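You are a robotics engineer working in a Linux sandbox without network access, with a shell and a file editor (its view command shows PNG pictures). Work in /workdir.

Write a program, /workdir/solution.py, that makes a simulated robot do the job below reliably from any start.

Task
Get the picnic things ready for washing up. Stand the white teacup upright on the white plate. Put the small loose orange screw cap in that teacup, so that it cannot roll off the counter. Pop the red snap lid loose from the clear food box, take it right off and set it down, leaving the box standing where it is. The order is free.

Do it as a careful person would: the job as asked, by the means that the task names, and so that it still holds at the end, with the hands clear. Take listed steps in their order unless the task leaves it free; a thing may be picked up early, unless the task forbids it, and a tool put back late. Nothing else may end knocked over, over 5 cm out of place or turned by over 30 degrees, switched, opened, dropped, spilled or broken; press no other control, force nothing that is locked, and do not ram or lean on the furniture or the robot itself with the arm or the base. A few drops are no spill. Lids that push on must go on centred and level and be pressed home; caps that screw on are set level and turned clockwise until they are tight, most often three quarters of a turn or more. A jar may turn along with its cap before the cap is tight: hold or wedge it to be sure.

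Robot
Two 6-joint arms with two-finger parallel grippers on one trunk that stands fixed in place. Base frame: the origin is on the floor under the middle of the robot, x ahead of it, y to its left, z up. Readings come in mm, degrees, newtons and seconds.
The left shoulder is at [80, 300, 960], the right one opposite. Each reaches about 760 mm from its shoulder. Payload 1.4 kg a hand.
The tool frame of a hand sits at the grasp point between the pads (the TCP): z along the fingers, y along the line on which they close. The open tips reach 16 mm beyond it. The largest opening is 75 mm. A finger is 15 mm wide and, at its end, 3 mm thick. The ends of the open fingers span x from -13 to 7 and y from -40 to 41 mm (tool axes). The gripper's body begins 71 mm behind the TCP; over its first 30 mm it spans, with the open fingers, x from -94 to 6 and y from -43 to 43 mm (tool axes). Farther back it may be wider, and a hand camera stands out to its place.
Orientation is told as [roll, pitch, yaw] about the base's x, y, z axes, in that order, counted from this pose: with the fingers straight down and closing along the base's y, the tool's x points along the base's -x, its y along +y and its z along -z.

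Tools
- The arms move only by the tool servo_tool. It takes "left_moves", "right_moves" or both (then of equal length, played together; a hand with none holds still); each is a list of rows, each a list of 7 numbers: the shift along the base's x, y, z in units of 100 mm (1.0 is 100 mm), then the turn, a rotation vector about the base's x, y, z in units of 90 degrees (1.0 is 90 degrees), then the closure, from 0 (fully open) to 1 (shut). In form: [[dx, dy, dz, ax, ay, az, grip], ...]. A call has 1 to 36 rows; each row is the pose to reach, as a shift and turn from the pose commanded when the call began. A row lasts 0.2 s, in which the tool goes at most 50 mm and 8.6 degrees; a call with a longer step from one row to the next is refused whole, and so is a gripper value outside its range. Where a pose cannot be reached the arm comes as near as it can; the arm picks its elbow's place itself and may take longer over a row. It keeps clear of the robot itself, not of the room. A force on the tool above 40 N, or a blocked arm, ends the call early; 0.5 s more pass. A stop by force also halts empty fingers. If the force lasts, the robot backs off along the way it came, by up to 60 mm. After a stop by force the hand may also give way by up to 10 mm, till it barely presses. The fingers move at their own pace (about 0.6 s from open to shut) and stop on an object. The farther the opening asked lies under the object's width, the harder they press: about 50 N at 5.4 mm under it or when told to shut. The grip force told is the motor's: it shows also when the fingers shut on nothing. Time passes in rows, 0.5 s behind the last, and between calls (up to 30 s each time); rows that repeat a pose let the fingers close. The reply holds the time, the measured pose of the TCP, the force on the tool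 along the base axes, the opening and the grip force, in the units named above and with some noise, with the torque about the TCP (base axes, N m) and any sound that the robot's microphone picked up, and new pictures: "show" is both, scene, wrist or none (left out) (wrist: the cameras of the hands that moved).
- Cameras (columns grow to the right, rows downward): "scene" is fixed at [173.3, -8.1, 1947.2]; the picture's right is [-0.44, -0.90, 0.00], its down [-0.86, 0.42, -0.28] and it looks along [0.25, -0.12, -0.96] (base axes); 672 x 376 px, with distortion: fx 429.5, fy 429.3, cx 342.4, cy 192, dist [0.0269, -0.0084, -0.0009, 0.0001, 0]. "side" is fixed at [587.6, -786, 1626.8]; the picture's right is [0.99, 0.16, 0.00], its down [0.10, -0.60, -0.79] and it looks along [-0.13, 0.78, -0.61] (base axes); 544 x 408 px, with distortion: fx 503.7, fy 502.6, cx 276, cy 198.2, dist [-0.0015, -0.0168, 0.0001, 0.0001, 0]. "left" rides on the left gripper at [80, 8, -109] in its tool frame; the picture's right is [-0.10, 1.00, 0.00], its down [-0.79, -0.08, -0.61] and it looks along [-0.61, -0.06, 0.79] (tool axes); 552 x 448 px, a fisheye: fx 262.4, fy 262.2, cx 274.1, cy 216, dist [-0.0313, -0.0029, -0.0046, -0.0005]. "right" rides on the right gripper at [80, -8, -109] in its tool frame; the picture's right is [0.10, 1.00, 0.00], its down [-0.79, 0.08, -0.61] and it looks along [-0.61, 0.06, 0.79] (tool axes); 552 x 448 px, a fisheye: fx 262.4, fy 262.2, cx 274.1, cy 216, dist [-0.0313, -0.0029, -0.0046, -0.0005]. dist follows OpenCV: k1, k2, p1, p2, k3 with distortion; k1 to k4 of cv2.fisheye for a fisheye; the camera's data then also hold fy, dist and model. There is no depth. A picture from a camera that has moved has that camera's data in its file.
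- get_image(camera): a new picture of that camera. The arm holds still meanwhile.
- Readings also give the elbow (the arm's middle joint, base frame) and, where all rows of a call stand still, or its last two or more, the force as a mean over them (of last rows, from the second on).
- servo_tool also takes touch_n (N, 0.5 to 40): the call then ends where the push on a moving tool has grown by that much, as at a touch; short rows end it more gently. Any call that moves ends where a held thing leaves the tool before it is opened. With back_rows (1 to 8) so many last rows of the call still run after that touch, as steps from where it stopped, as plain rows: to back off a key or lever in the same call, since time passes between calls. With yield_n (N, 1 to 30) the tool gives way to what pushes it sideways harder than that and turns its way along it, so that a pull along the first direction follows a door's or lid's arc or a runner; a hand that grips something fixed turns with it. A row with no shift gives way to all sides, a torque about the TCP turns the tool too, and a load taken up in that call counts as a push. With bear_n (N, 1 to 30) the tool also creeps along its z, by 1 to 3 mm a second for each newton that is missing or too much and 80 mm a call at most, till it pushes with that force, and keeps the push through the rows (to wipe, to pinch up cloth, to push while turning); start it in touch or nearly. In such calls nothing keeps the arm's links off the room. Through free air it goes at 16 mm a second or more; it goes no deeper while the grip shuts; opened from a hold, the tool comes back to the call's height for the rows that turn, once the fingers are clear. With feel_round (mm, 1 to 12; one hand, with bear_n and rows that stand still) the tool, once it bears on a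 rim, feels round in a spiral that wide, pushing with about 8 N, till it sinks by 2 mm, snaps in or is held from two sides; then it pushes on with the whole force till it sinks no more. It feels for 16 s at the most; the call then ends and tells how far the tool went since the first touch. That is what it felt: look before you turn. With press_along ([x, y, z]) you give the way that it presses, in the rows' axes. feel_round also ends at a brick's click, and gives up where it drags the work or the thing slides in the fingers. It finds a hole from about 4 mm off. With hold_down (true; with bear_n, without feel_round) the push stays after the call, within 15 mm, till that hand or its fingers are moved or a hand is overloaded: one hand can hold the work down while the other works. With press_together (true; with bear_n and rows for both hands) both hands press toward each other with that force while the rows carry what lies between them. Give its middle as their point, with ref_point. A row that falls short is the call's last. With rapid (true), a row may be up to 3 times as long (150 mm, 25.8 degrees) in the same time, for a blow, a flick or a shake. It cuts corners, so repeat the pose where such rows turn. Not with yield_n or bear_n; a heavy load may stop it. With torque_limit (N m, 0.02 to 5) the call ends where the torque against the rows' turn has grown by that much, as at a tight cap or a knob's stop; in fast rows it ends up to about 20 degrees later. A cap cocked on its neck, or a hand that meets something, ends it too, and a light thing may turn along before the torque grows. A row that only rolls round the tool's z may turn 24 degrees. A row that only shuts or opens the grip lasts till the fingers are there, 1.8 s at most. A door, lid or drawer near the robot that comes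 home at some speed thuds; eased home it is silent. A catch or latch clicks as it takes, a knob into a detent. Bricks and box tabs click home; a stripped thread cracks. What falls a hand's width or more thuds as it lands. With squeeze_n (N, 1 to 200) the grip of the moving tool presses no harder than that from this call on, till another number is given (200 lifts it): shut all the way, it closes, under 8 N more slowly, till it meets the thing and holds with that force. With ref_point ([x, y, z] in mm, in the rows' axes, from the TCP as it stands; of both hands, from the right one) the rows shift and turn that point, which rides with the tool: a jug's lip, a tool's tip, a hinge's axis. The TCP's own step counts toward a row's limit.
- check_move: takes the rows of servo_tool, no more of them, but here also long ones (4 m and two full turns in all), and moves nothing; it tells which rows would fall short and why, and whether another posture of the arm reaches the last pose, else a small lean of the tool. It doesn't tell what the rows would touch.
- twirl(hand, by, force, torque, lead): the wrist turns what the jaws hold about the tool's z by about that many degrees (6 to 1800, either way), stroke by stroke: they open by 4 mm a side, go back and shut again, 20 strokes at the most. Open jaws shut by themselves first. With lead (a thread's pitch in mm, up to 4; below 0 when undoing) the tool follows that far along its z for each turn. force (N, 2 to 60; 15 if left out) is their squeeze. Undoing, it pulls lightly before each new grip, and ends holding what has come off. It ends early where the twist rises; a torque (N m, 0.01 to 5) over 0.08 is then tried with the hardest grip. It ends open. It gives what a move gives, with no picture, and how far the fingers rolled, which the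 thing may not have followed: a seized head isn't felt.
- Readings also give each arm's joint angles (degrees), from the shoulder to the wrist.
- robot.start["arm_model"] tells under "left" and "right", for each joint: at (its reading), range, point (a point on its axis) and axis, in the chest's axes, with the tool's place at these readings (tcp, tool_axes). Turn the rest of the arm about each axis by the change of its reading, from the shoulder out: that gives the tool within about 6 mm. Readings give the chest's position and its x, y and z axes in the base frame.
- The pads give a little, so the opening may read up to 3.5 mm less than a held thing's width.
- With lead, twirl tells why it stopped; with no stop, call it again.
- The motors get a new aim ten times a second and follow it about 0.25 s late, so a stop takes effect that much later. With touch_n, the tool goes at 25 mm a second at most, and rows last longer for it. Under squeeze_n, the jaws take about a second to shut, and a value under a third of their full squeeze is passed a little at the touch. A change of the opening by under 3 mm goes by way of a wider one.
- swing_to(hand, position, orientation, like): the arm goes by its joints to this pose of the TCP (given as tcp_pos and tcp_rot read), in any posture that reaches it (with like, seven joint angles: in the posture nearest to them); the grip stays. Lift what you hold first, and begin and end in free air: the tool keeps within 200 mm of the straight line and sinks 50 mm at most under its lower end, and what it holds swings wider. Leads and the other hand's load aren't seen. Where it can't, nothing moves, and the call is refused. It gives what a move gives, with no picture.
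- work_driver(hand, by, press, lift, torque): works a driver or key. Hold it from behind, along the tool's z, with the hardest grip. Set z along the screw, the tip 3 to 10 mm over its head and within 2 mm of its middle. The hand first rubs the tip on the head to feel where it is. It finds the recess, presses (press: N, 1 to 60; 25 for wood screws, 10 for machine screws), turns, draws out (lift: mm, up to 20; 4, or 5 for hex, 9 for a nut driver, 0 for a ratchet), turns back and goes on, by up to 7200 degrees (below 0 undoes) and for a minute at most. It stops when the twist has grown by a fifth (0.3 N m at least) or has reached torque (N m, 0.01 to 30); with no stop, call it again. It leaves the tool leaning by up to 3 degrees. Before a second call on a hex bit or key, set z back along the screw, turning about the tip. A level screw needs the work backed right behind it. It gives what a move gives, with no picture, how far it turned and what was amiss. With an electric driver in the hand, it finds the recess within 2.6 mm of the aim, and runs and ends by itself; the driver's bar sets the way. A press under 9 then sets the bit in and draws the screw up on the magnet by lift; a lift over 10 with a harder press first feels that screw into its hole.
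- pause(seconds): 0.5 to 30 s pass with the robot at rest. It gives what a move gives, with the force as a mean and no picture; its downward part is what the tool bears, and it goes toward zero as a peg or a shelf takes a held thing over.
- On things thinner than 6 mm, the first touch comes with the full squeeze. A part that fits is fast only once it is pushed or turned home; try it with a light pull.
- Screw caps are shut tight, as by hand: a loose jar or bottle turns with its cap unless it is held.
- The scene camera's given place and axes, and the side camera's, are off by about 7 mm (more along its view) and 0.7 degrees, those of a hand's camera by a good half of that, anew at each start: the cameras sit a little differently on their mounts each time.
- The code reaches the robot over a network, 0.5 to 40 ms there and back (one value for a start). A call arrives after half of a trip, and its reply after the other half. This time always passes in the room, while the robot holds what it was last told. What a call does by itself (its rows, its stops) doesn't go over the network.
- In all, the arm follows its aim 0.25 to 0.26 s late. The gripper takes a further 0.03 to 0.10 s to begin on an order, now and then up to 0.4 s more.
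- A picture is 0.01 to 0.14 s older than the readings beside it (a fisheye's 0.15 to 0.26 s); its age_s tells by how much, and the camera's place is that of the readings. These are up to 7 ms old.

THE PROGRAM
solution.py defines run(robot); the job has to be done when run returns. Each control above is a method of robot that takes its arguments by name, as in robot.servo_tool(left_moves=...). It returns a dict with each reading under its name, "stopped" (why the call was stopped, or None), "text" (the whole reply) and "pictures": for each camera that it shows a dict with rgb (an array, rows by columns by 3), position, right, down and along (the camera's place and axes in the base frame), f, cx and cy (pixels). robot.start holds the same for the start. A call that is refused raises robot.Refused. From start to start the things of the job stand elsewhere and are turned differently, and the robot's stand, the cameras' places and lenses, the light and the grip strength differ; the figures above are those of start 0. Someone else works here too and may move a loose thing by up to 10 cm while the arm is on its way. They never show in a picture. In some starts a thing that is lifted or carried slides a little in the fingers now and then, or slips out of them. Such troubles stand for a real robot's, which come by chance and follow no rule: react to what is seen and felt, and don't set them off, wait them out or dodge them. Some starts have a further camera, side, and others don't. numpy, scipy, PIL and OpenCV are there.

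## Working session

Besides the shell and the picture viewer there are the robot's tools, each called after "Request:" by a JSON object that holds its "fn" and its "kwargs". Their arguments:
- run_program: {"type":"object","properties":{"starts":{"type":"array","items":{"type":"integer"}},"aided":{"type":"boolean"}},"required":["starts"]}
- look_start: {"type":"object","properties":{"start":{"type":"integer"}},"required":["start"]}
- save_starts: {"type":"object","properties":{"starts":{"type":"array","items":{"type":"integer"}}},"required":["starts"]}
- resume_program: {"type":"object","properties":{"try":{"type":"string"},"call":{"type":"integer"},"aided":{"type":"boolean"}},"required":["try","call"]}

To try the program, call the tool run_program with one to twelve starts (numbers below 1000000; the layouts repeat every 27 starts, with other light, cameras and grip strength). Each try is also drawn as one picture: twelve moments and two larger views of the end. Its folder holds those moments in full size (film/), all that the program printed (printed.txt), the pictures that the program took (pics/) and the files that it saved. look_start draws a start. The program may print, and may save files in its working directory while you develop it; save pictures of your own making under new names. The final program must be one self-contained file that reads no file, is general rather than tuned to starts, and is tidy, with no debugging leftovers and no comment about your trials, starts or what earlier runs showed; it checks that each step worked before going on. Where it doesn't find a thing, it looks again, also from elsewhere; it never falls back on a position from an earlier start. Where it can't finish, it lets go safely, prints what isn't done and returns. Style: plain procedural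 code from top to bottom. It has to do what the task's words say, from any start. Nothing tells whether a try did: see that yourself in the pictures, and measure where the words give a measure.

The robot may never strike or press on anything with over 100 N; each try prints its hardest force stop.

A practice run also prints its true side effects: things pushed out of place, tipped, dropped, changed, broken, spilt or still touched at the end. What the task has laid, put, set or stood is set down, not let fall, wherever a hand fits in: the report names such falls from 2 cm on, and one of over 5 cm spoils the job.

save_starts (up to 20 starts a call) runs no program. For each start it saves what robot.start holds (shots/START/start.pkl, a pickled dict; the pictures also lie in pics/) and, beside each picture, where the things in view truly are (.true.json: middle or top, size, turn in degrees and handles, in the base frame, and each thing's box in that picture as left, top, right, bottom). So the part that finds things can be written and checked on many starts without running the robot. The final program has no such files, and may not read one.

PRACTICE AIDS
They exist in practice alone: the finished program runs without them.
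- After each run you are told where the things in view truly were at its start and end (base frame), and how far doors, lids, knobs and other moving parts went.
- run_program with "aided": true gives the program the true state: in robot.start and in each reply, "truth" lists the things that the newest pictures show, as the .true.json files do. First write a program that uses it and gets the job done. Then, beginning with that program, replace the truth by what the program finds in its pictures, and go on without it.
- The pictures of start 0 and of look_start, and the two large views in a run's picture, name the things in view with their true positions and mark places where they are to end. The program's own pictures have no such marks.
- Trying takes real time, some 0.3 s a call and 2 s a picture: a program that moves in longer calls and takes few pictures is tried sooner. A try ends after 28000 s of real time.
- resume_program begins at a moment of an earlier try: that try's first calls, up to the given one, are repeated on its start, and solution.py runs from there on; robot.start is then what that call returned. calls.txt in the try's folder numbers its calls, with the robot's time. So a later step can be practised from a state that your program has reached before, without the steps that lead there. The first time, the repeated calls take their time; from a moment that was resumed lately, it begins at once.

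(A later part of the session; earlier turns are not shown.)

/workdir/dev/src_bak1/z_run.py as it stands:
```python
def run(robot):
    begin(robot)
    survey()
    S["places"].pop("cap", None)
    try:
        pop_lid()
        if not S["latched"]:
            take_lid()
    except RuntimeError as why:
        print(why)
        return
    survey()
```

```bash
cd /workdir; cat src/f_steps.py; cat src/z_run.py
```

```text
# ---------------------------------------------------------------- keeping track of the things

def tell_truth(why):  # DEV
    names = {"cup": "teacup", "plate": "side plate", "cap": "orange bottle cap", "box": "food box", "lid": "lid"}  # DEV
    names = {k: v for k, v in names.items() if k in S.get("focus", names)}  # DEV
    out = []  # DEV
    for key, name in names.items():  # DEV
        for t in S.get("truth") or []:  # DEV
            if t["name"] == name and t["centre"][0] < 850:  # DEV
                c = np.array(t["centre"]) - (12.5 * heading(t["yaw"]) if key == "cup" else 0)  # DEV
                out += [key, c, t["yaw"], t["tilt"]]  # DEV
    if out: log("  TRUE", why, *out)  # DEV
# DEV
# DEV
def views_of(near):
    """Pictures in which to seek a thing: from above first, then from the hands."""
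    yield S["overview"]
    for spot in ([] if near is None else [near]) + [[500, -150], [500, 200], [520, 20], [480, -330]]:
        hand = "left" if spot[1] > 0 else "right"
        azimuth = bearing(np.asarray(spot[:2]) - ARM_BASE[hand][:2])
        out = np.clip(gap(spot[:2], ARM_BASE[hand][:2]) - 60, 300, 480)
        go_over(hand, (ARM_BASE[hand] + out * heading(azimuth) + 110 * UP, attitude(azimuth, max(15, (out - 290) / 5))))
        yield look(hand)


def on_plate(place):
    return "plate" in S["places"] and gap(place, S["places"]["plate"]) < PLATE_RADIUS - 15


def find_in(cam, thing):
    """The place of a thing in a picture, or None. The box is found by its lid."""
    if thing == "box":
        place = find(cam, "lid", COUNTER + LID_SEAT)
        return None if place is None else place - [0, 0, LID_SEAT, 0]
    place = find(cam, thing, COUNTER + (LID_FLAPS if thing == "lid" else 0))
    if thing == "cup" and place is None and "plate" in S["places"] and "fingers" not in cam:
        return find_cup_on_plate(cam, S["places"]["plate"])
    if thing in ("cup", "cap") and place is not None and on_plate(place):
        return find(cam, thing, COUNTER + PLATE_FLOOR)
    return place


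def seek(thing):
    for cam in views_of(S["places"].get(thing)):
        place = find_in(cam, thing)
        if place is not None:
            S["places"][thing] = place
            log("  found", thing, place)  # DEV
            return place
    raise RuntimeError(f"the {thing} was not found")


def still_there(hand, thing, reach=10):
    """Look at a thing from near by, and note its place. Tells whether it was where expected."""
    cam, before = look(hand), S["places"][thing]
    seat = np.array([0, 0, LID_SEAT if thing == "box" else 0, 0])
    place, share = fit_outline(cam, "lid" if thing == "box" else thing, before + seat, reach)
    log("  check", thing, place, "off", (place - seat - before), "share", round(share * 100))  # DEV
    tell_truth("check")  # DEV
    if share > 0.42 and gap(place, before) < reach:
        S["places"][thing] = place - seat
        return True
    place = find_in(cam, thing)
    if place is None:
        place = find_in(look_from_above(), thing)
    log("  REFOUND", thing, place)  # DEV
    if place is None or gap(place, before) > 160:
        raise RuntimeError(f"the {thing} is no longer where it was")
    S["places"][thing] = place
    return gap(place, before) < reach / 2


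def check_hold(hand, thing):
    if opening(hand) < LEAST_HOLD[thing]:
        S["load"].pop(hand, None)
        raise RuntimeError(f"the {thing} is not between the fingers")


# ---------------------------------------------------------------- the cap

def take_cap(hand):
    for _ in range(4):
        planned = S["places"]["cap"]
        plan = plan_cap_grip(hand, planned)
        if plan is None:
            raise RuntimeError("no room to grip the cap")
        _, above, grip, width = plan
        S["closure"][hand] = 1 - width / FULL_OPENING
        go_over(hand, above)
        if not still_there(hand, "cap"):
            continue
        straight(hand, shifted(grip, (S["places"]["cap"] - planned)[:3] + 16 * UP - 4 * grip[1][:, 2]))
        if still_there(hand, "cap"):
            break
        straight(hand, above)
    else:
        raise RuntimeError("the cap does not stay put")
    grip = shifted(grip, (S["places"]["cap"] - planned)[:3])
    straight(hand, grip, speed=8)
    settle(hand, grip, 2, tries=2)
    set_fingers(hand, 0, squeeze_n=25)
    check_hold(hand, "cap")
    keep_hold(hand, at_place(shape_of("cap")[::4], S["places"].pop("cap")))
    straight(hand, shifted(grip, 18 * UP))
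    check_hold(hand, "cap")


def pass_cap(giver, taker):
    """Move the cap to where the other hand can take it."""
    log("PASS")  # DEV
    for spot in meeting_spots("cap", 55)[:60:3]:
        setting = plan_cap_grip(giver, spot)
        if setting and plan_cap_grip(taker, spot):
            break
    else:
        raise RuntimeError("no place for the cap that both hands reach")
    take_cap(giver)
    _, above, grip, width = setting
    travel(giver, joints_for(giver, shifted(grip, 20 * UP)))
    check_hold(giver, "cap")
    look(giver)
    down = pose_with(S["load"][giver].mean(0), spot[:3] + CAP_HEIGHT / 2 * UP, grip[1])
    straight(giver, down, speed=8)
    let_go(giver, width)
    S["places"]["cap"] = spot
    straight(giver, above)


def put_cap_in_cup():
    seek("plate")
    cup, cap = seek("cup"), seek("cap")
    if gap(cap, cup) < CUP_RADIUS + 25 and cap_in_cup(S["overview"], cup):
        return
    trial = pose_with(CAP_GRIP, 10 * UP, attitude(0, 30))
    load = (shape_of("cap")[::4] - trial[0]) @ trial[1]
    grips = {hand: plan_cap_grip(hand, cap) for hand in HANDS}
    drops = {hand: (plan_cap_release(hand, cup, load) or [np.inf])[0] for hand in HANDS}
    hand = min(HANDS, key=lambda h: drops[h] + (0 if grips[h] else 6))
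    log("CAP", hand, drops, {h: g and round(g[0]) for h, g in grips.items()})  # DEV
    if drops[hand] == np.inf or not any(grips.values()):
        raise RuntimeError("the cap or the cup is out of reach")
    if grips[hand] is None:
        pass_cap(OTHER[hand], hand)
    take_cap(hand)
    for _ in range(4):
        planned = S["places"]["cup"]
        plan = plan_cap_release(hand, planned, S["load"][hand])
        if plan is None:
            raise RuntimeError("the cup is out of reach")
        log("  release", plan[0], plan[1][0], plan[2][0])  # DEV
        travel(hand, joints_for(hand, shifted(plan[1], 12 * UP)))
        check_hold(hand, "cap")
        if not still_there(hand, "cup"):
            continue
        above = shifted(plan[1], (S["places"]["cup"] - planned)[:3])
        straight(hand, above)
        settle(hand, above)
        if still_there(hand, "cup", 6):
            break
    else:
        raise RuntimeError("the cup does not stay put")
    above, within = (shifted(pose, (S["places"]["cup"] - planned)[:3]) for pose in plan[1:])
    straight(hand, within, speed=10)
    settle(hand, within, 2, tries=1)
    check_hold(hand, "cap")
    let_go(hand, opening(hand) + 8)
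    straight(hand, above, shifted(above, 12 * UP))
    S["done"]["cap"] = cap_in_cup(look(hand), S["places"]["cup"])
    tell_truth("released")  # DEV


# ---------------------------------------------------------------- the cup

def carry(hand, goal):
    """Take what the hand holds level to this pose, on an arc about the arm's base."""
    start = true_pose(hand)
    ends = [(azimuth_to(hand, p[0]), gap(p[0], ARM_BASE[hand]), p[0][2]) for p in (start, goal)]
    change = turn_between(start[1], goal[1])
    way = [(np.r_[ARM_BASE[hand][:2], z] + out * heading(azimuth), turn(s * change) @ start[1])
           for s, (azimuth, out, z) in zip(np.linspace(0, 1, 9)[1:], np.linspace(*ends, 9)[1:])]
    straight(hand, *way, speed=30)


def take_cup(goal):
    """Pinch the cup's wall so that it can be set down at the goal. Tells the hand, its tilt and side."""
    for _ in range(4):
        plan = plan_cup_move(S["places"]["cup"], goal)
        log("CUP", *plan)  # DEV
        if plan[0] == np.inf:
            raise RuntimeError("the cup or its goal is out of reach")
        _, hand, azimuth, tilt, side = plan
        S["closure"][hand] = 1 - CUP_OPEN / FULL_OPENING
        go_over(hand, shifted(cup_grip(S["places"]["cup"], azimuth, tilt, side), 50 * UP))
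        if still_there(hand, "cup"):
            straight(hand, shifted(cup_grip(S["places"]["cup"], azimuth, tilt, side), 30 * UP))
            if still_there(hand, "cup"):
                break
    else:
        raise RuntimeError("the cup does not stay put")
    grip = cup_grip(S["places"]["cup"], azimuth, tilt, side)
    straight(hand, grip, speed=10)
    settle(hand, grip, 2, tries=2)
    set_fingers(hand, 0, squeeze_n=200)
    check_hold(hand, "cup")
    keep_hold(hand, at_place(shape_of("cup")[::6], S["places"].pop("cup")))
    lifted = shifted(grip, CUP_LIFT * UP)
    straight(hand, lifted, speed=10)
    settle(hand, lifted, 5, tries=1)
    check_hold(hand, "cup")
    return hand, tilt, side


def move_cup(spot=None):
    """Stand the cup on the plate, or at a spot of the counter."""
    def goal():
        return S["places"]["plate"] + [0, 0, PLATE_FLOOR, 0] if spot is None else spot
    hand, tilt, side = take_cup(goal())
    for _ in range(4):
        cost, azimuth, place = plan_cup_setting(hand, goal(), tilt, side)
        if cost == np.inf:
            raise RuntimeError("the plate is out of reach with this grip")
        down = cup_grip(place, azimuth, tilt, side)
        carry(hand, shifted(down, (COUNTER + CUP_LIFT - place[2]) * UP))
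        check_hold(hand, "cup")
        if spot is not None or still_there(hand, "plate", 12):
            break
    else:
        raise RuntimeError("the plate does not stay put")
    straight(hand, shifted(down, 10 * UP), shifted(down, -6 * UP), speed=7)
    look(hand)  # DEV
    tell_truth("down")  # DEV
    let_go(hand, CUP_OPEN)
    S["places"]["cup"] = place
    straight(hand, shifted(down, 40 * UP))
    look(hand)  # DEV
    tell_truth("set")  # DEV


def put_cup_on_plate():
    plate, cup = seek("plate"), seek("cup")
    if cup_stands_on_plate():
        S["done"]["cup"] = True
    elif plan_cup_move(cup, plate + [0, 0, PLATE_FLOOR, 0])[0] < 76 or S["cup_passed"]:
        move_cup()
    else:
        S["cup_passed"] = True
        move_cup(meeting_spots("cup", 72)[0])


def cup_stands_on_plate():
    return gap(S["places"]["cup"], S["places"]["plate"]) < 38


# ---------------------------------------------------------------- the lid

def lever(hand):
    """Rock the hand a step upright about its fingertips, pressing them down. Tells whether it could."""
    place, rot = S["aim"][hand]
    tips = place + rot @ FINGERTIP - 1.5 * UP - 0.8 * heading(bearing(rot[:, 2]))
    rocked = pose_with(FINGERTIP, tips, rot @ about(1, -2))
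    q = inverse(hand, rocked)
    return (q > JOINT_LOW - 1).all() and (q < JOINT_HIGH).all() and send(hand, [rocked] * 2)


def tell_tips(hand):  # DEV
    t = [t for t in S.get("truth") or [] if t["name"] == "food box"]  # DEV
    p, r = true_pose(hand)  # DEV
    log("  TIPS", (p + r @ FINGERTIP - S["places"]["box"][:3]), "open", opening(hand), *(["box", t[0]["centre"], t[0]["yaw"], t[0]["tilt"]] if t else []))  # DEV
# DEV
# DEV
def pop_lid(hand):
    """The fingertips hold the box down by its foot while the fingers' edges lever the lid's end up."""
    S["closure"][hand] = 0
    for _ in range(4):
        go_over(hand, box_approach(S["places"]["box"])[0])
        if still_there(hand, "box", 15):
            break
    else:
        raise RuntimeError("the box does not stay put")
    way = box_approach(S["places"]["box"])
    log("POP")  # DEV
    for stage, speed in enumerate((15, 12, 8, 4), 1):
        straight(hand, way[stage], speed=speed)
        if stage > 2:
            settle(hand, way[stage], 1.5, tries=2)
        if stage < 4:
            look(hand)
    follow(hand, [read_joints(hand)])
    tell_tips(hand)  # DEV
    for squeeze in (6, 25):
        if opening(hand) > LEAST_HOLD["box"]:
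            set_fingers(hand, 0, squeeze_n=squeeze)
    # After the pop the lid has to rise farther, or it snaps on again.
    least, steps_left = max(LEAST_HOLD["box"], opening(hand) - 4), 2
    for _ in range(14):
        steps_left -= not S["latched"]
        if steps_left < 0 or opening(hand) < least or not lever(hand):
            break
    look(hand)  # DEV
    log("  POPPED", _, S["latched"], opening(hand))  # DEV
    tell_truth("popped")  # DEV
    let_go(hand, FULL_OPENING)
    straight(hand, shifted(true_pose(hand), way[2][0] - way[4][0] + 2 * UP), way[1], way[0], speed=12)
    still_there(hand, "box", 15)
    if S["latched"]:
        raise RuntimeError("the lid is still on fast")


def reach_for_rim(hand, lid, depth):
    """Bring the open fingers round the lid's rim, guided by pictures. Tells the lid's place."""
    for stand_off, speed in ((18, 15), (4, 8), (0, 4), (0, 4)):
        pose = lid_pinch(lid, depth + stand_off)
        straight(hand, pose, speed=speed)
        if not stand_off:
            settle(hand, pose, 0.8)
        cam = look(hand)
        lid, share = fit_outline(cam, "lid", lid, 7, free_height=True)
        if share < 0.5:
            raise RuntimeError("the lid is no longer where it was")
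        miss = (true_pose(hand)[0] - lid_pinch(lid, depth)[0]) @ about(2, box_axis(lid) - 90)
        log("  rim", lid, share * 100, "miss", miss)  # DEV
        if abs(miss[0]) < 1 and abs(miss[2]) < 2.5:
            break
    return lid, cam


def take_lid(hand):
    """Pinch the loose lid's rim and lift it clear of the box. Tells where the lid was."""
    S["closure"][hand] = 1 - LID_OPEN / FULL_OPENING
    travel(hand, joints_for(hand, shifted(lid_pinch(S["places"]["box"] + [0, 0, LID_SEAT, 0], 85, 70), 35 * UP)))
    still_there(hand, "box", 15)
    lid, depth = S["places"]["box"] + [0, 0, LID_SEAT + 2, 0], PINCH_DEPTH
    for _ in range(5):
        lid, cam = reach_for_rim(hand, lid, depth)
        box = S["places"]["box"] = np.r_[lid[:2], COUNTER, lid[3]]
        standing, grip = box_foot_height(cam, box), true_pose(hand)
        for squeeze in (8, 30):
            set_fingers(hand, 0, squeeze_n=squeeze)
        if S["latched"]:
            raise RuntimeError("the lid snapped on again")
        if opening(hand) < LEAST_HOLD["lid"]:
            depth -= 1.2
        else:
            keep_hold(hand, at_place(shape_of("lid")[::4], lid + [0, 0, 6, 0]))
            straight(hand, shifted(grip, LID_LIFT * UP), speed=6)
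            settle(hand, shifted(grip, LID_LIFT * UP), 4, tries=2)
            risen = box_foot_height(look(hand), box) - standing
            log("  foot", standing, risen, "lift", true_pose(hand)[0] - grip[0], opening(hand))  # DEV
            tell_truth("lifted")  # DEV
            check_hold(hand, "lid")
            if risen < 7:
                return lid
            straight(hand, grip, speed=5)
            depth += 1.2
        let_go(hand, LID_OPEN)
    raise RuntimeError("the fingers get no hold on the lid alone")


def set_lid_down(hand, spot):
    down = lid_setting(spot)
    ahead, lifted = heading(box_axis(spot) - 90), true_pose(hand)
    log("  spot", spot, joints_for(hand, down))  # DEV
    straight(hand, shifted(lifted, (down[0] - lifted[0]) @ ahead * ahead), shifted(down, 28 * UP))
    check_hold(hand, "lid")
    look(hand)
    tell_truth("near")  # DEV
    straight(hand, down, speed=6)
    look(hand)  # DEV
    tell_truth("down")  # DEV
    let_go(hand, 26)
    S["places"]["lid"] = spot + [0, 0, LID_FLAPS, 0]
    straight(hand, shifted(down, -22 * ahead), shifted(down, -22 * ahead + 50 * UP), speed=10)


def take_lid_off():
    hand = "right"
    S["focus"] = "box lid"  # DEV
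    seek("box")
    plan_lid_setting(S["places"]["box"])
    if S["latched"]:
        pop_lid(hand)
    lid = take_lid(hand)
    S["lid_lifted"] = True
    set_lid_down(hand, plan_lid_setting(lid))


# ---------------------------------------------------------------- the whole job

def survey():
    """With the arms out of the way, see from above where things are and what is done."""
    for hand in HANDS:
        park(hand)
    cam = S["overview"] = look_from_above()
    places, done, seen = S["places"], S["done"], set()
    for thing in ("plate", "cup", "cap", "lid" if S["lid_lifted"] else "box"):
        place = find_in(cam, thing)
        log("  survey", thing, place)  # DEV
        if place is not None:
            places[thing] = place
            seen.add(thing)
    done["cup"] = {"cup", "plate"} <= seen and cup_stands_on_plate()
    if "cup" in seen and cap_in_cup(cam, places["cup"]):
        done["cap"] = True
        places.pop("cap", None)
    elif "cap" in seen:
        done["cap"] = False
    done["lid"] = ("lid" in seen and open_box_showing(cam, places["box"])
                   and room_to("box", places["box"], at_place(shape_of("lid"), places["lid"])).min() > -8)
    if not done["lid"]:
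        places.pop("lid", None)
    S.pop("focus", None)  # DEV
    tell_truth("survey")  # DEV
    log("STATE", done)  # DEV


def back_off(hand):
    """Leave the things by the way that has the most room."""
    pose = true_pose(hand)
    if room(hand_points(pose, opening(hand))) < 25:
        back = -heading(bearing(pose[1][:, 2]))
        ways = [[shifted(pose, a * back + b * UP), shifted(pose, a * back + 70 * UP)] for a, b in ((0, 30), (20, 30), (45, 2))]
        straight(hand, *max(ways, key=lambda way: sum(
            min(room(hand_points(p, opening(hand))) - 4, 0) for p in between(pose, way[0], 5) + between(*way, 5))))


def let_go_safely(hand):
    """Put what the hand holds back where it was taken, and get clear."""
    try:
        if hand in S["load"] and opening(hand) > LEAST_HOLD["cup"]:
            taken = S["taken"][hand]
            if gap(taken[0], true_pose(hand)[0]) > 10:
                travel(hand, joints_for(hand, shifted(taken, CUP_LIFT * UP)))
            straight(hand, shifted(taken, -2 * UP), speed=7)
    finally:
        if S["closure"][hand] == 1:
            let_go(hand, min(FULL_OPENING, opening(hand) + 20))
    back_off(hand)


def attempt(step, *arguments):
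    """Tells whether a step ran through."""
    try:
        step(*arguments)
    except (RuntimeError, S["robot"].Refused) as trouble:
        print(f"Trouble: {trouble}.")
        log("TROUBLE", trouble)  # DEV
        return False
    return True


JOBS = {"cap": (put_cap_in_cup, "the cap is not in the teacup"),
        "cup": (put_cup_on_plate, "the teacup does not stand on the plate"),
        "lid": (take_lid_off, "the lid is not off the box and set down")}
MOST_TRIES = 5


def run(robot):
    begin(robot)
    S.update(done=dict.fromkeys(JOBS, False), lid_lifted=False, cup_passed=False)
    tries = dict.fromkeys(JOBS, 0)
    attempt(survey)
    while True:
        left = [job for job in JOBS if not S["done"][job] and tries[job] < MOST_TRIES]
        if not left:
            break
        tries[left[0]] += 1
        if not attempt(JOBS[left[0]][0]):
            for hand in HANDS:
                attempt(let_go_safely, hand)
        attempt(survey)
    for job, (_, lack) in JOBS.items():
        if not S["done"][job]:
            print(f"Not done: {lack}.")
```

```bash
cd /workdir; cat dev/x2.py; cat dev/xt.sh dev/xb.sh dev/res.sh dev/ev.sh dev/lg.sh dev/build.sh; ls runs | tail -20; ls
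```

```text
P0=dict(m=5.,d=48.5,side=7.2,t=46.5,sq=40,sink=2,back=0.,deg=2.,extra=5,clear=0,ax=0,skew=22.5)
P=dict(P0)
def box_grip(box, skew, lean, less=0):
    axis = box_axis(box); tilt=P['t']-1.2*lean
    rot=turn(-lean * heading(axis - skew)) @ attitude(axis - skew, tilt, 180)
    spot = box[:3] - P['d'] * heading(axis) - P['side'] * heading(axis - 90)
    pose=pose_with(FINGERTIP, spot, rot)
    spot=spot+(P['m']-headroom(hand_points(pose,75)))*UP
    return pose_with(FINGERTIP, spot, rot@about(1,-less))
def box_approach(box):
    def cost(option):
        free = freedom("right", box_grip(box, *option), box_grip(box, *option, 12))
        return abs(option[0] - BOX_SKEW) + 1.2 * option[1] + 4 * max(0, 6 - free)
    skew, lean = min(((BOX_SKEW + more, lean) for more in range(-6, 8) for lean in range(7)), key=cost)
    ahead, way = heading(box_axis(box) - skew), []
    for back, height, more in ((62, 65, 24), (45, 12, 8), (25, 0, 3), (8, 0, 0), (0, 0, 0)):
        poses = [shifted(box_grip(box, skew + s, lean), height * UP - back * ahead) for s in np.linspace(0, more, 7)]
        way.append(max(poses, key=lambda pose: min(freedom("right", pose), 6)))
    S['way']=(skew,lean)
    return way
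def tr():
    T={t["name"]:t for t in S["truth"] if t["centre"][0]<800}
    return T.get("food box"),T.get("lid")
def lever(hand):
    place, rot = S["aim"][hand]
    tips = place + rot @ FINGERTIP - P['sink'] * UP - P['back'] * heading(bearing(rot[:, 2]))
    rocked = pose_with(FINGERTIP, tips, turn(-P['deg']*heading(bearing(rot[:,2])-90+P['ax']))@rot if P['ax'] else rot @ about(1, -P['deg']))
    q = inverse(hand, rocked)
    return (q > JOINT_LOW - 1).all() and (q < JOINT_HIGH).all() and send(hand, [rocked] * 2)
def grab(hand):
    S["closure"][hand] = 0
    for _ in range(3):
        go_over(hand, box_approach(S["places"]["box"])[0])
        if still_there(hand, "box", 15): break
    way = box_approach(S["places"]["box"])
    for stage, speed in enumerate((15, 12, 8, 4), 1):
        straight(hand, way[stage], speed=speed)
        if stage > 2: settle(hand, way[stage], 1.5, tries=2)
        if stage==2: look(hand)
    if P['clear']: follow(hand, [read_joints(hand)])
    return way
def leave(hand,way):
    let_go(hand, FULL_OPENING)
    straight(hand, shifted(true_pose(hand), way[2][0] - way[4][0] + 2 * UP), way[1], way[0], speed=12)
    for _ in range(2):
        if still_there(hand, "box", 15):break
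def restore(hand,home):
    box=S["places"]["box"]
    if gap(box,home)>10 or abs(box_axis(box)-box_axis(home))>3:
        P.update(P0); way=grab(hand); set_fingers(hand,0,squeeze_n=12)
        box=S["places"]["box"];R=about(2,box_axis(home)-box_axis(box)); p,r=true_pose(hand)
        goal=(home[:3]+R@(p-box[:3]),R@r); straight(hand,goal,speed=6); settle(hand,goal,2,2)
        S["places"]["box"]=home.copy(); leave(hand,box_approach(home))
def relatch(hand):
    box=S["places"]["box"]
    for dy in (0,-35,35):
        if S["latched"]:return
        S["closure"][hand]=.9
        at=lambda z:pose_with(FINGERTIP,box[:3]+[0,dy,68+z],attitude(azimuth_to(hand,box),42))
        travel(hand,joints_for(hand,at(25)))
        try: straight(hand,at(-13),speed=8)
        except RuntimeError: pass
        straight(hand,at(35))
def trial(hand,**kw):
    global BOX_SKEW
    P.update(P0);P.update(kw);BOX_SKEW=P['skew']
    way=grab(hand); b0=tr()[0]
    tips=lambda:(true_pose(hand)[0]+true_pose(hand)[1]@FINGERTIP-S["places"]["box"][:3])@about(2,box_axis(S["places"]["box"]))
    t0=tips()
    for squeeze in (6,P['sq']):
        if opening(hand) > 60: set_fingers(hand, 0, squeeze_n=squeeze)
    seq=[f"{opening(hand):.1f}"+"P"*(not S["latched"])];left=P['extra']
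    for _ in range(14):
        left-=not S["latched"]
        if left<0 or opening(hand)<60: break
        was=S["latched"]; ok=lever(hand); b=l=None
        if not S["latched"]: picture(hand); b,l=tr()
        seq.append(f"{opening(hand):.1f}"[1:]+"P"*(was and not S["latched"])+("^%d"%(l["centre"][2]-b["centre"][2]-29) if b and l else "")+"!"*(not ok))
        if not ok or (b and l and l["centre"][2]-b["centre"][2]>33):break
    leave(hand,way); b=tr()[0]
    print(kw,S['way'],"tips",t0.round().astype(int).tolist()," ".join(seq),"LATCHED" if S["latched"] else "ok",(np.array(b["centre"])-b0["centre"])[:2].astype(int).tolist(),int(b["yaw"]-b0["yaw"]),file=open("res.txt","a"))
def keep(cam,name):return cam
def run(robot):
    begin(robot)
    S.update(done=dict.fromkeys(JOBS, False), lid_lifted=False, cup_passed=False)
    survey(); hand="right"; S["focus"]="box lid"
    go_over(hand, box_approach(S["places"]["box"])[0]); still_there(hand, "box", 15); home=S["places"]["box"].copy()
    for kw in TRIALS:
        try:
            trial(hand,**kw); relatch(hand)
            if not S["latched"]: print("no relatch");break
            restore(hand,home)
        except RuntimeError as e:
            print(kw,"ERR",str(e)[:80],file=open("res.txt","a")); attempt(let_go_safely,hand); survey(); attempt(relatch,hand); attempt(restore,hand,home)
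cd /workdir; cat src/*.py dev/$1.py > solution.py; echo "TRIALS=$2" >> solution.py; python3 -m py_compile solution.py; rm -rf __pycache__
cd /workdir; cat src/*.py dev/$1.py > solution.py; python3 -m py_compile solution.py; rm -rf __pycache__
cd /workdir; N=$(ls runs|tail -1|cut -c1-3); for r in runs/${N}_*; do echo $r; tr -d "'" < $r/res.txt | sed 's/: /=/g; s/, /,/g'; done
# key events of the last run of each start
cd /workdir; for s in "$@"; do R=$(ls -d runs/*_start$s|tail -1); echo "== $R"; grep -v "^Trouble" $R/printed.txt | tail -6; grep "^CAP\|^CUP\|^POP\|^PASS\|TROUBLE\|REFOUND\|heard\|stopped\|out of reach\|foot\|orange\|cup on plate\|survey .* None" $R/log.txt | grep -v "survey cap None" | sed 's/\.0\([],  ]\)/\1/g; s/ F \[[^]]*\]//; s/stopped in row[^|]*stopped in row/stopped in row/; s/^ *//' | cut -c1-140 | tr '\n' ';'; echo; done
cd /workdir; R=$(ls -d runs/*_start$1|tail -1); echo $R; cat $R/printed.txt | tail -8; grep -v "${2:-^    try\|^    guess\|picture\|settled\|  look }" $R/log.txt | sed 's/scene \[.*//; s/\.0\([],  ]\)/\1/g; s/stopped in row[^|]*stopped in row/stopped in row/' | cut -c1-${3:-200}
cd /workdir; if [ "$1" = final ]; then cat src/*.py | grep -v '# DEV$' > solution.py; else cat src/*.py > solution.py; fi; python3 -m py_compile solution.py; rm -rf __pycache__
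030_start6
031_start16
031_start2
031_start6
031_start7
032_start6
033_start7
034_start6
035_start7
036_start16
036_start2
036_start5
036_start6
037_start16
037_start6
038_start16
038_start6
039_start16
039_start6
040_start7
dev
pics
runs
shots
solution.py
src
start0
```

```bash
cd /workdir; cat src/b_cal.py src/c_find.py
```

```text
# ---------------------------------------------------------------- calibration
# The readings and the cameras' given places are off. Each hand picture is matched with the
# scene picture by the counter's grain; a Kalman filter turns the matches into the errors of
# the scene camera (turn, shift) and of each arm (joints, hand, and a part that comes and goes).

CELL = 2.0
MAP_X, MAP_Y = np.arange(FRONT_EDGE - 20, 900, CELL), np.arange(-760, 600, CELL)
SCENE_SPREAD = [0.6, 0.6, 0.6, 6, 6, 10]
ARM_SPREAD = [0.8, 0.7, 1.3, 2.5, 1.8, 1.8, 0.4, 0.4, 0.4, 1, 1, 1.5, 0.4, 6, 6, 3]
PASSING_SPREAD = np.array([0.35, 0.35, 0.35, 1.0, 1.0, 1.0])
ARM_ERRORS = {"left": np.arange(6, 28), "right": np.arange(28, 50)}
BACKLASH = np.array([0.22, 0.06, 0.06, 0.12, 0.24, 0.22])
SAG = np.array([0, 0, 0, 0.6, 0.6, 0])


def note_pose(hand, pose):
    change = inverse(hand, pose) - inverse(hand, S["read"].get(hand, pose))
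    S["slack"][hand] = np.clip(S["slack"][hand] + change / 0.3, -1, 1)
    S["read"][hand] = pose


def note(reply):
    """Take in a reply's readings."""
    S["reply"] = reply
    S["truth"] = reply.get("truth") or S.get("truth")  # DEV
    for hand in HANDS:
        rot = Rotation.from_euler("xyz", reply[hand + "_tcp_rot"], degrees=True).as_matrix()
        note_pose(hand, (np.array(reply[hand + "_tcp_pos"], float), rot @ DOWN))


def read_joints(hand):
    return inverse(hand, S["read"][hand])


def opening(hand):
    return S["reply"][hand + "_opening"]


def joint_errors(hand, q, e):
    """Offsets, backlash on the side of the last motion, and the wrist's sag."""
    pitch, swing = np.radians([q[1:4].sum(), q[4]])
    lever = np.array([0, 0, 0, np.sin(pitch), -np.cos(pitch) * np.cos(swing), 0])
    return e[:6] - (1 + e[12]) * BACKLASH * S["slack"][hand] + SAG * lever


def corrected(hand, q, errors):
    e = errors[ARM_ERRORS[hand]]
    place, rot = forward(hand, q + joint_errors(hand, q, e))
    return place + rot @ e[9:12] + e[13:16] + e[19:], turn(e[16:19]) @ rot @ turn(e[6:9])


def true_pose(hand):
    return corrected(hand, read_joints(hand), S["errors"])


def joints_for(hand, pose):
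    """The joint readings at which the hand truly has this pose."""
    e = S["errors"][ARM_ERRORS[hand]]
    rot = turn(-e[16:19]) @ pose[1] @ turn(-e[6:9])
    q = inverse(hand, (pose[0] - rot @ e[9:12] - e[13:16] - e[19:], rot))
    return q - joint_errors(hand, q, e)


def scene_camera(cam, errors):
    return placed(cam, np.asarray(cam["position"]) + errors[3:6], axes(cam) @ turn(errors[:3]).T)


def hand_camera(hand, cam, errors):
    place, rot = corrected(hand, read_joints(hand), errors)
    offset, frame = S["mount"][hand]
    return placed(cam, place + rot @ offset, frame @ rot.T)


def measure_mount(hand, cam):
    """The camera's place in the tool frame, from the outline of the fingers in its picture."""
    place, rot = S["read"][hand]
    cam = placed(cam, (cam["position"] - place) @ rot, axes(cam) @ rot)
    points, steps = [], []
    for side in (1, -1):
        corners = (FINGER_OUTLINE + [0, opening(hand) / 2, 0]) * [1, side, 1]
        for a, b in zip(corners[:-1], corners[1:]):
            points.append(a + (np.arange(8) + 0.5)[:, None] / 8 * (b - a))
            steps.append(np.tile((b - a) * 0.01 * side, (8, 1)))
    points, steps = np.vstack(points), np.vstack(steps)
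    light = np.log(cv2.GaussianBlur(cam["rgb"].astype(np.float32), (0, 0), 0.6) + 20)
    light = 3 * light - 2 * light.mean(2, keepdims=True)
    along = project(cam, points + steps) - project(cam, points)
    length = np.linalg.norm(along, axis=1, keepdims=True)
    across = 0.8 * along[:, ::-1] * [1, -1] / length
    weight = np.sqrt(length.reshape(-1, 8).mean(1))
    best = np.zeros(3)
    for span, wide, deep in ((10, 21, 7), (1.5, 7, 9), (0.4, 5, 7)):
        line = np.linspace(-span, span, wide)
        grid = np.stack(np.meshgrid(line, line, np.linspace(-1.5 * span, 1.5 * span, deep)), -1)
        shifts = best + grid.reshape(-1, 3) @ axes(cam)
        pixels = project(cam, points + shifts[:, None])
        edge = sample(light, pixels + across) - sample(light, pixels - across)
        edge = np.linalg.norm(edge.reshape(len(shifts), -1, 8, 3).mean(2), axis=2)
        best = shifts[(np.sqrt(edge + 0.02) @ weight).argmax()]
    return cam["position"] - best, axes(cam)


def grain(gray, seen):
    """Band-passed log brightness: the counter's pattern without light and shade."""
    weight = seen.astype(np.float32)
    light = np.log(gray + 8) * weight
    fine, broad = (cv2.GaussianBlur(light, (0, 0), s) / (cv2.GaussianBlur(weight, (0, 0), s) + 1e-4)
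                   for s in (0.7, 4))
    return np.clip(fine - broad, -0.5, 0.5) * weight


def gray_of(cam):
    return cam["rgb"].astype(np.float32).mean(2)


def peak_offset(before, peak, after):
    return 0.5 * (before - after) / (before - 2 * peak + after - 1e-9)


def match_grain(scene, cam, search, half=11):
    """Places of the same patches of counter, as the scene camera and as the hand camera have them."""
    centre = cam["position"]
    span = min(330, 3.5 * (centre[2] - COUNTER) + 90)
    xs, ys = MAP_X[abs(MAP_X - centre[0]) < span], MAP_Y[abs(MAP_Y - centre[1]) < span]
    if min(len(xs), len(ys)) < 3 * half:
        return np.zeros((2, 0, 3))
    wide = [v[0] + CELL * np.arange(-search, len(v) + search) for v in (xs, ys)]
    pattern = grain(*top_view(scene, gray_of(scene), COUNTER, *wide))
    fine = [v[0] + CELL / 2 * (np.arange(2 * len(v)) - 0.5) for v in (xs, ys)]
    view, seen = top_view(cam, gray_of(cam), COUNTER, *fine)
    view = cv2.resize(cv2.GaussianBlur(view, (0, 0), 1.5), (len(ys), len(xs)), interpolation=cv2.INTER_AREA)
    seen = seen[::2, ::2] & seen[1::2, 1::2]
    view, size, pairs = grain(view, seen), 2 * half + 1, []
    for i in range(0, len(xs) - size, half):
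        for j in range(0, len(ys) - size, half):
            patch = view[i:i + size, j:j + size]
            if seen[i:i + size, j:j + size].mean() < 0.9 or patch.std() < 0.02:
                continue
            window = pattern[i:i + size + 2 * search, j:j + size + 2 * search]
            fit = cv2.matchTemplate(window, patch, cv2.TM_CCOEFF_NORMED)
            a, b = np.unravel_index(fit.argmax(), fit.shape)
            if fit[a, b] > 0.5 and 0 < min(a, b) and max(a, b) < 2 * search:
                shift = [a - search + peak_offset(*fit[a - 1:a + 2, b]),
                         b - search + peak_offset(*fit[a, b - 1:b + 2]), 0]
                spot = np.array([xs[i + half], ys[j + half], COUNTER])
                pairs.append([spot + CELL * np.array(shift), spot])
    return np.array(pairs).reshape(-1, 2, 3).transpose(1, 0, 2)


def plane_slopes(cam, spots):
    """How points seen on the counter move as the camera turns and shifts: (n, 2, 6)."""
    rays = spots - cam["position"]
    moves = np.stack([np.radians(np.cross(e, rays)) for e in np.eye(3)] + [e + 0 * rays for e in np.eye(3)], -1)
    return moves[:, :2] - (rays[:, :2] / rays[:, 2:])[..., None] * moves[:, 2:]


def camera_slopes(hand, cam, errors):
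    """How the hand camera turns and shifts with each error: (6, errors)."""
    slopes = np.zeros((6, len(errors)))
    here = hand_camera(hand, cam, errors)
    for k in ARM_ERRORS[hand]:
        there = hand_camera(hand, cam, errors + 0.01 * np.eye(len(errors))[k])
        slopes[:, k] = 100 * np.r_[turn_between(axes(here).T, axes(there).T), there["position"] - here["position"]]
    return slopes


def calibrate(hand, picture):
    """Learn from a hand picture; tells how many patches of counter agreed."""
    passing = ARM_ERRORS[hand][16:]
    q = read_joints(hand)
    keep = np.ones(len(S["errors"]))
    keep[passing] = 0.9 * np.exp(-np.abs(q - S["looked_from"].get(hand, q)).sum() / 60)
    prior, spread = S["errors"] * keep, S["spread"] * np.outer(keep, keep)
    spread[passing, passing] += (1 - keep[passing]**2) * PASSING_SPREAD**2
    S["errors"], S["spread"], S["looked_from"][hand] = prior, spread, q
    errors, agreed = prior, 0
    for search, tolerance in ((24, 5.0), (8, 3.0), (4, 1.5))[S["good_looks"][hand] >= 3:]:
        scene, cam = scene_camera(S["scene"], errors), hand_camera(hand, picture, errors)
        there, here = match_grain(scene, cam, search)
        if len(here) < 10:
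            return 0
        _, inliers = cv2.findHomography(*[(v - cam["position"])[:, :2] for v in (here, there)], cv2.RANSAC, tolerance)
        if inliers is None or inliers.sum() < 10:
            return 0
        there, here = there[inliers[:, 0] > 0], here[inliers[:, 0] > 0]
        slopes = plane_slopes(cam, here) @ camera_slopes(hand, picture, errors)
        slopes[..., :6] = -plane_slopes(scene, there)
        miss = (there - here)[:, :2] + slopes @ (errors - prior)
        noise = (0.6 + (gap(here, cam["position"]) / 300)**2) * np.sqrt(max(1, len(here) / 40))
        left = np.zeros(len(here))
        for _ in range(4):
            weight = 1 / noise**2 / (1 + left**2)
            certainty = np.linalg.inv(spread) + np.einsum("n,nai,naj->ij", weight, slopes, slopes)
            change = np.linalg.solve(certainty, np.einsum("n,nai,na->i", weight, slopes, miss))
            left = np.linalg.norm(miss - slopes @ change, axis=1)
        errors, agreed = prior + change, int((left < 1.5).sum())
    surprise = change @ np.linalg.solve(spread, change)
    log("    look", hand, agreed, len(here), "surprise", surprise, "moved", corrected(hand, q, errors)[0] - corrected(hand, q, prior)[0], "scene", errors[:6])  # DEV
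    if agreed < 10 or surprise > 2 * agreed + 20:
        return 0
    S["errors"], S["spread"] = errors, np.linalg.inv(certainty)
    S["good_looks"][hand] += agreed >= 25
    return agreed


def begin_calibration(start):
    spread = np.r_[SCENE_SPREAD, ARM_SPREAD, PASSING_SPREAD, ARM_SPREAD, PASSING_SPREAD]
    S.update(read={}, scene=start["pictures"]["scene"], errors=np.zeros(len(spread)),
             spread=np.diag(spread**2), looked_from={}, good_looks=dict.fromkeys(HANDS, 0),
             slack={hand: np.zeros(6) for hand in HANDS})
    note(start)
    S["mount"] = {hand: measure_mount(hand, start["pictures"][hand]) for hand in HANDS}
    for hand in HANDS:
        calibrate(hand, start["pictures"][hand])


# ---------------------------------------------------------------- finding the things
# A thing's place is [x, y, z of its foot, yaw]. Its outline is fitted to the edges of its tint.

EDGE_CONTRAST = {"plate": 0.3, "cup": 0.3, "cap": 0.3, "lid": 0.4}
ROUND_THINGS = {"plate": (PLATE_RADIUS, PLATE_HEIGHT, 7), "cup": (CUP_RADIUS, CUP_HEIGHT, 14),
                "cap": (CAP_RADIUS, 11, 8)}  # radius and height of the rim, and the room around it
HANDLE = np.array([[54, 0, 57], [59, 0, 55], [63, 0, 51], [65, 0, 45.0]])


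def ring(radius, z, count=48):
    angles = np.linspace(0, 2 * np.pi, count, endpoint=False)
    return np.c_[radius * np.cos(angles), radius * np.sin(angles), np.full(count, z)]


def shape_of(thing):
    if thing == "plate":
        return np.vstack([ring(PLATE_RADIUS, PLATE_HEIGHT - 2), ring(PLATE_RADIUS - 1, PLATE_HEIGHT)])
    if thing == "cup":
        return np.vstack([ring(r, z) for r, z in CUP_PROFILE])
    if thing == "cap":
        return np.vstack([ring(CAP_RADIUS, 0), ring(CAP_RADIUS - 0.5, CAP_HEIGHT)])
    straight = np.array([LID_LENGTH, LID_WIDTH, 0]) / 2 - [LID_CORNER, LID_CORNER, 0]
    levels = ((0, 0), (0, LID_HEIGHT - 5), (1.5, LID_HEIGHT - 1.5), (5, LID_HEIGHT))
    corners = np.vstack([ring(LID_CORNER - inset, z) for inset, z in levels])
    return corners + np.sign(corners) * straight


def at_place(points, place):
    return points @ about(2, place[3]).T + place[:3]


def tint(cam, thing):
    """An image in which the thing stands out by its colour."""
    red, green, blue = cv2.split(cv2.GaussianBlur(cam["rgb"].astype(np.float32), (0, 0), 0.6))
    r, g, b = np.log(red + 12), np.log(green + 12), np.log(blue + 12)
    if thing == "cap":
        strength = np.maximum(np.minimum(red - blue, 2.5 * (green - blue) + 20), 0)
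        return (np.minimum(r - b, 2.2 * (g - b) + 0.2) + np.log(strength + 15)) / 2
    if thing == "lid":
        return np.minimum(r - g, r - 2 * g + b)
    return np.minimum(r, b)


def outline(cam, points, count=72):
    """Evenly spread points on the silhouette, and its outward normals in the picture."""
    rays = points - cam["position"]
    ahead = rays.mean(0) / np.linalg.norm(rays.mean(0))
    across = np.linalg.svd(ahead[None])[2][1:]
    flat = rays @ across.T / np.maximum(rays @ ahead, 1)[:, None]
    hull = cv2.convexHull(flat.astype(np.float32), returnPoints=False)[:, 0]
    hull = np.r_[hull, hull[0]]
    way = np.r_[0, np.cumsum(np.linalg.norm(np.diff(flat[hull], axis=0), axis=1))]
    marks = np.linspace(0, way[-1], count, endpoint=False)
    edge = np.stack([np.interp(marks, way, points[hull, k]) for k in range(3)], 1)
    pixels = project(cam, edge)
    normals = (np.roll(pixels, -1, 0) - np.roll(pixels, 1, 0))[:, ::-1] * [1, -1]
    normals /= np.linalg.norm(normals, axis=1, keepdims=True) + 1e-9
    return edge, normals * np.sign((normals * (pixels - pixels.mean(0))).sum())


def unhidden(cam, pixels):
    """Which pixels are in view and not covered by the camera's own fingers."""
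    seen = in_view(cam, pixels)
    if "fingers" in cam:
        seen &= sample(cam["fingers"], pixels.reshape(1, -1, 2)).reshape(seen.shape) == 0
    return seen


def fit_outline(cam, thing, guess, reach, free_height=False):
    """The place that fits best within reach of the guess, and the share of the outline seen there."""
    image, shape, place = tint(cam, thing), shape_of(thing), np.array(guess, float)
    pixels_per_mm = cam["f"] / np.linalg.norm(place[:3] - cam["position"])
    loose = np.array([1, 1, free_height, thing == "lid"], float)
    share = 0.0
    for span in np.maximum(np.array([1, 0.6, 0.3, 0.15]) * reach * pixels_per_mm, 2.5):
        edge, normals = outline(cam, at_place(shape, place))
        pixels = project(cam, edge)
        offsets = np.arange(-span - 1.5, span + 1.6, 0.25)
        probes = pixels[:, None] + offsets[:, None] * normals[:, None]
        values, seen = sample(image, probes), unhidden(cam, probes)
        drop = (values[:, :-12] - values[:, 12:]) * (seen[:, :-12] & seen[:, 12:])
        sharp = (values[:, 3:-9] - values[:, 9:-3]) * (drop > EDGE_CONTRAST[thing])
        offset = offsets[6:-6][(sharp * (1 - 0.4 * (offsets[6:-6] / span)**2)).argmax(1)]
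        found = sharp.max(1) > 0
        if found.sum() < 12:
            return np.array(guess, float), 0.0
        local = (edge - place[:3]) @ about(2, place[3])

        def misses(change):
            moved = project(cam, at_place(local, place + change * loose)) - pixels
            return np.r_[((moved * normals).sum(1) - offset)[found], 0.05 * change]

        fit = least_squares(misses, np.zeros(4), loss="cauchy", f_scale=max(0.8, span / 3))
        place = place + fit.x * loose
        agree = np.abs(fit.fun[:-4]) < 1 + (1 + 0.012 * np.ptp(shape[:, 0])) * pixels_per_mm
        share = agree.sum() / max(unhidden(cam, pixels).sum(), len(pixels) / 2)
    return place, share


def handle_direction(cam, place):
    image, yaws, scores = tint(cam, "cup"), np.arange(-180, 180, 4), []
    for yaw in yaws:
        rows = np.stack([at_place(HANDLE + [0, side, 0], np.r_[place[:3], yaw]) for side in (0, -11, 11)])
        middle, one, other = sample(image, project(cam, rows))
        scores.append((middle - 0.7 * np.maximum(one, other) - 0.3 * np.minimum(one, other)).mean())
    return yaws[np.argmax(scores)]


def guesses_for(cam, thing, foot):
    """Likely places of a thing anywhere on the front part of the counter."""
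    xs, ys = np.arange(FRONT_EDGE - 120, BACK_ROW + 150, 2.5), np.arange(-750, 700, 2.5)
    allowed = ((xs > FRONT_EDGE) & (xs < BACK_ROW + 15))[:, None]
    if thing == "lid":
        view, seen = top_view(cam, tint(cam, thing), foot + LID_HEIGHT - 5, xs, ys)
        red = cv2.morphologyEx(((view > 0.45) & seen).astype(np.uint8), cv2.MORPH_CLOSE, np.ones((5, 5)))
        blobs = cv2.findContours(red, cv2.RETR_EXTERNAL, cv2.CHAIN_APPROX_NONE)[0]
        guesses = []
        for blob in sorted(blobs, key=cv2.contourArea, reverse=True)[:2]:
            corners = cv2.boxPoints(cv2.minAreaRect(blob))[:, ::-1] * 2.5 + [xs[0], ys[0]]
            long_side = max(np.diff(corners[:3], axis=0), key=np.linalg.norm)
            if np.linalg.norm(long_side) > 0.6 * LID_LENGTH:
                guesses.append(np.r_[corners.mean(0), foot, bearing(long_side)])
        return guesses
    radius, height, room = ROUND_THINGS[thing]
    view, seen = top_view(cam, tint(cam, thing), foot + height, xs, ys)
    view, steps = cv2.GaussianBlur(view, (0, 0), 0.8), []
    for way in ring(1, 0, 24)[:, :2]:
        inner, outer = (np.round(way * r / 2.5).astype(int) for r in (radius - 6.5, radius + room))
        steps.append((np.roll(view, inner, (0, 1)) - np.roll(view, outer, (0, 1))) * np.roll(seen, outer, (0, 1)))
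    # Look-alikes, the white inside of a mug and the orange print on a bag, have blue around them.
    colour = top_view(cam, cam["rgb"], foot + height, xs, ys)[0]
    not_blue = (colour[..., 2] < 1.3 * colour[..., 0] + 15).astype(np.uint8)
    allowed = allowed & seen & (cv2.distanceTransform(not_blue, cv2.DIST_L2, 3) > 52 / 2.5)
    score, guesses = np.sort(steps, 0)[4:12].mean(0) * allowed, []
    while score.max() > 1.2 * EDGE_CONTRAST[thing] and len(guesses) < 6:
        i, j = np.unravel_index(score.argmax(), score.shape)
        log("    guess", thing, xs[i], ys[j], round(float(score.max()) * 100))  # DEV
        guesses.append(np.array([xs[i], ys[j], foot, 0.0]))
        cv2.circle(score, (int(j), int(i)), int(radius / 2.5) + 4, 0, -1)
    return guesses


def colours(cam, place, radius, z):
    return sample(cam["rgb"], project(cam, at_place(ring(radius, z), place))[None])[0].astype(float)


def looks_right(cam, thing, place):
    if thing == "lid":
        return True
    radius, height, _ = ROUND_THINGS[thing]
    r, g, b = np.median(colours(cam, place, radius * (0.5 if thing == "cap" else 0.85), height), axis=0)
    return r > 1.7 * b and r > 1.2 * g > 1.4 * b if thing == "cap" else b > 0.62 * r


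def find(cam, thing, foot):
    """The thing's place in a picture, or None."""
    for guess in guesses_for(cam, thing, foot):
        place, share = fit_outline(cam, thing, guess, 6 if thing == "cap" else 12)
        log("    try", thing, place, round(100 * share), looks_right(cam, thing, place))  # DEV
        if share > 0.55 and looks_right(cam, thing, place):
            if thing == "cup":
                place[3] = handle_direction(cam, place)
            return place
    return None


def find_cup_on_plate(cam, plate):
    """White on white, the cup shows from above as a bright rim round a shaded inside."""
    spots = block(np.arange(-64, 65, 2), np.arange(-64, 65, 2), [PLATE_FLOOR]) + plate[:3]
    inside, rim = (sample(tint(cam, "cup"), project(cam, spots[:, None] + ring(radius, CUP_HEIGHT, 32)))
                   for radius in (35, 42))
    score = np.sort(rim - inside)[:, 3:16].mean(1)
    log("  cup on plate", score.max() * 100, spots[score.argmax()] - plate[:3])  # DEV
    return np.r_[spots[score.argmax()], 0] if score.max() > 0.045 else None


def is_orange(colour):
    r, g, b = np.moveaxis(colour.astype(float), -1, 0)
    return (r > 2 * b + 15) & (r > 1.3 * g) & (g > 1.1 * b)


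def cap_in_cup(cam, cup):
    """Whether enough orange shows through the cup's mouth."""
    mouth = block(np.arange(-36, 37, 1.5), np.arange(-36, 37, 1.5), [CUP_HEIGHT])
    pixels = project(cam, cup[:3] + mouth[gap(mouth, np.zeros(3)) < 36])
    orange = is_orange(sample(cam["rgb"], pixels[None])[0]) & unhidden(cam, pixels)
    log("  orange", orange.sum() * 1.5**2)  # DEV
    return bool(orange.sum() * 1.5**2 > 90)


def warmth(cam, points):
    """How much redder than blue these points look. The clear box is greyer than the counter."""
    colour = np.log(sample(cam["rgb"], project(cam, points)) + 10.0)
    return colour[..., 0] - colour[..., 2]


def box_foot_height(cam, box):
    """How high over the counter the box's near wall ends, seen from the front."""
    axis, heights = box_axis(box), np.arange(-22, 48)
    foot = box[:3] - 37 * heading(axis - 90) + np.outer(np.linspace(-45, 25, 36), heading(axis))
    profile = np.median(warmth(cam, foot + heights[:, None, None] * UP), axis=1)
    return heights[10 + np.convolve(profile, np.repeat([-1, 1], 10), "valid").argmax()]


def open_box_showing(cam, box):
    """Whether the box stands open at its place, seen from above."""
    inside = block(np.arange(-60, 61, 3), np.arange(-30, 31, 3), [LID_SEAT])
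    counter = block(np.arange(FRONT_EDGE + 20, 600, 6), np.arange(-400, 300, 6), [COUNTER])
    greyness = 1 - np.median(warmth(cam, at_place(inside, box)[None])) / np.median(warmth(cam, counter[None]))
    log("  open box", greyness * 100)  # DEV
    return greyness > 0.15
```

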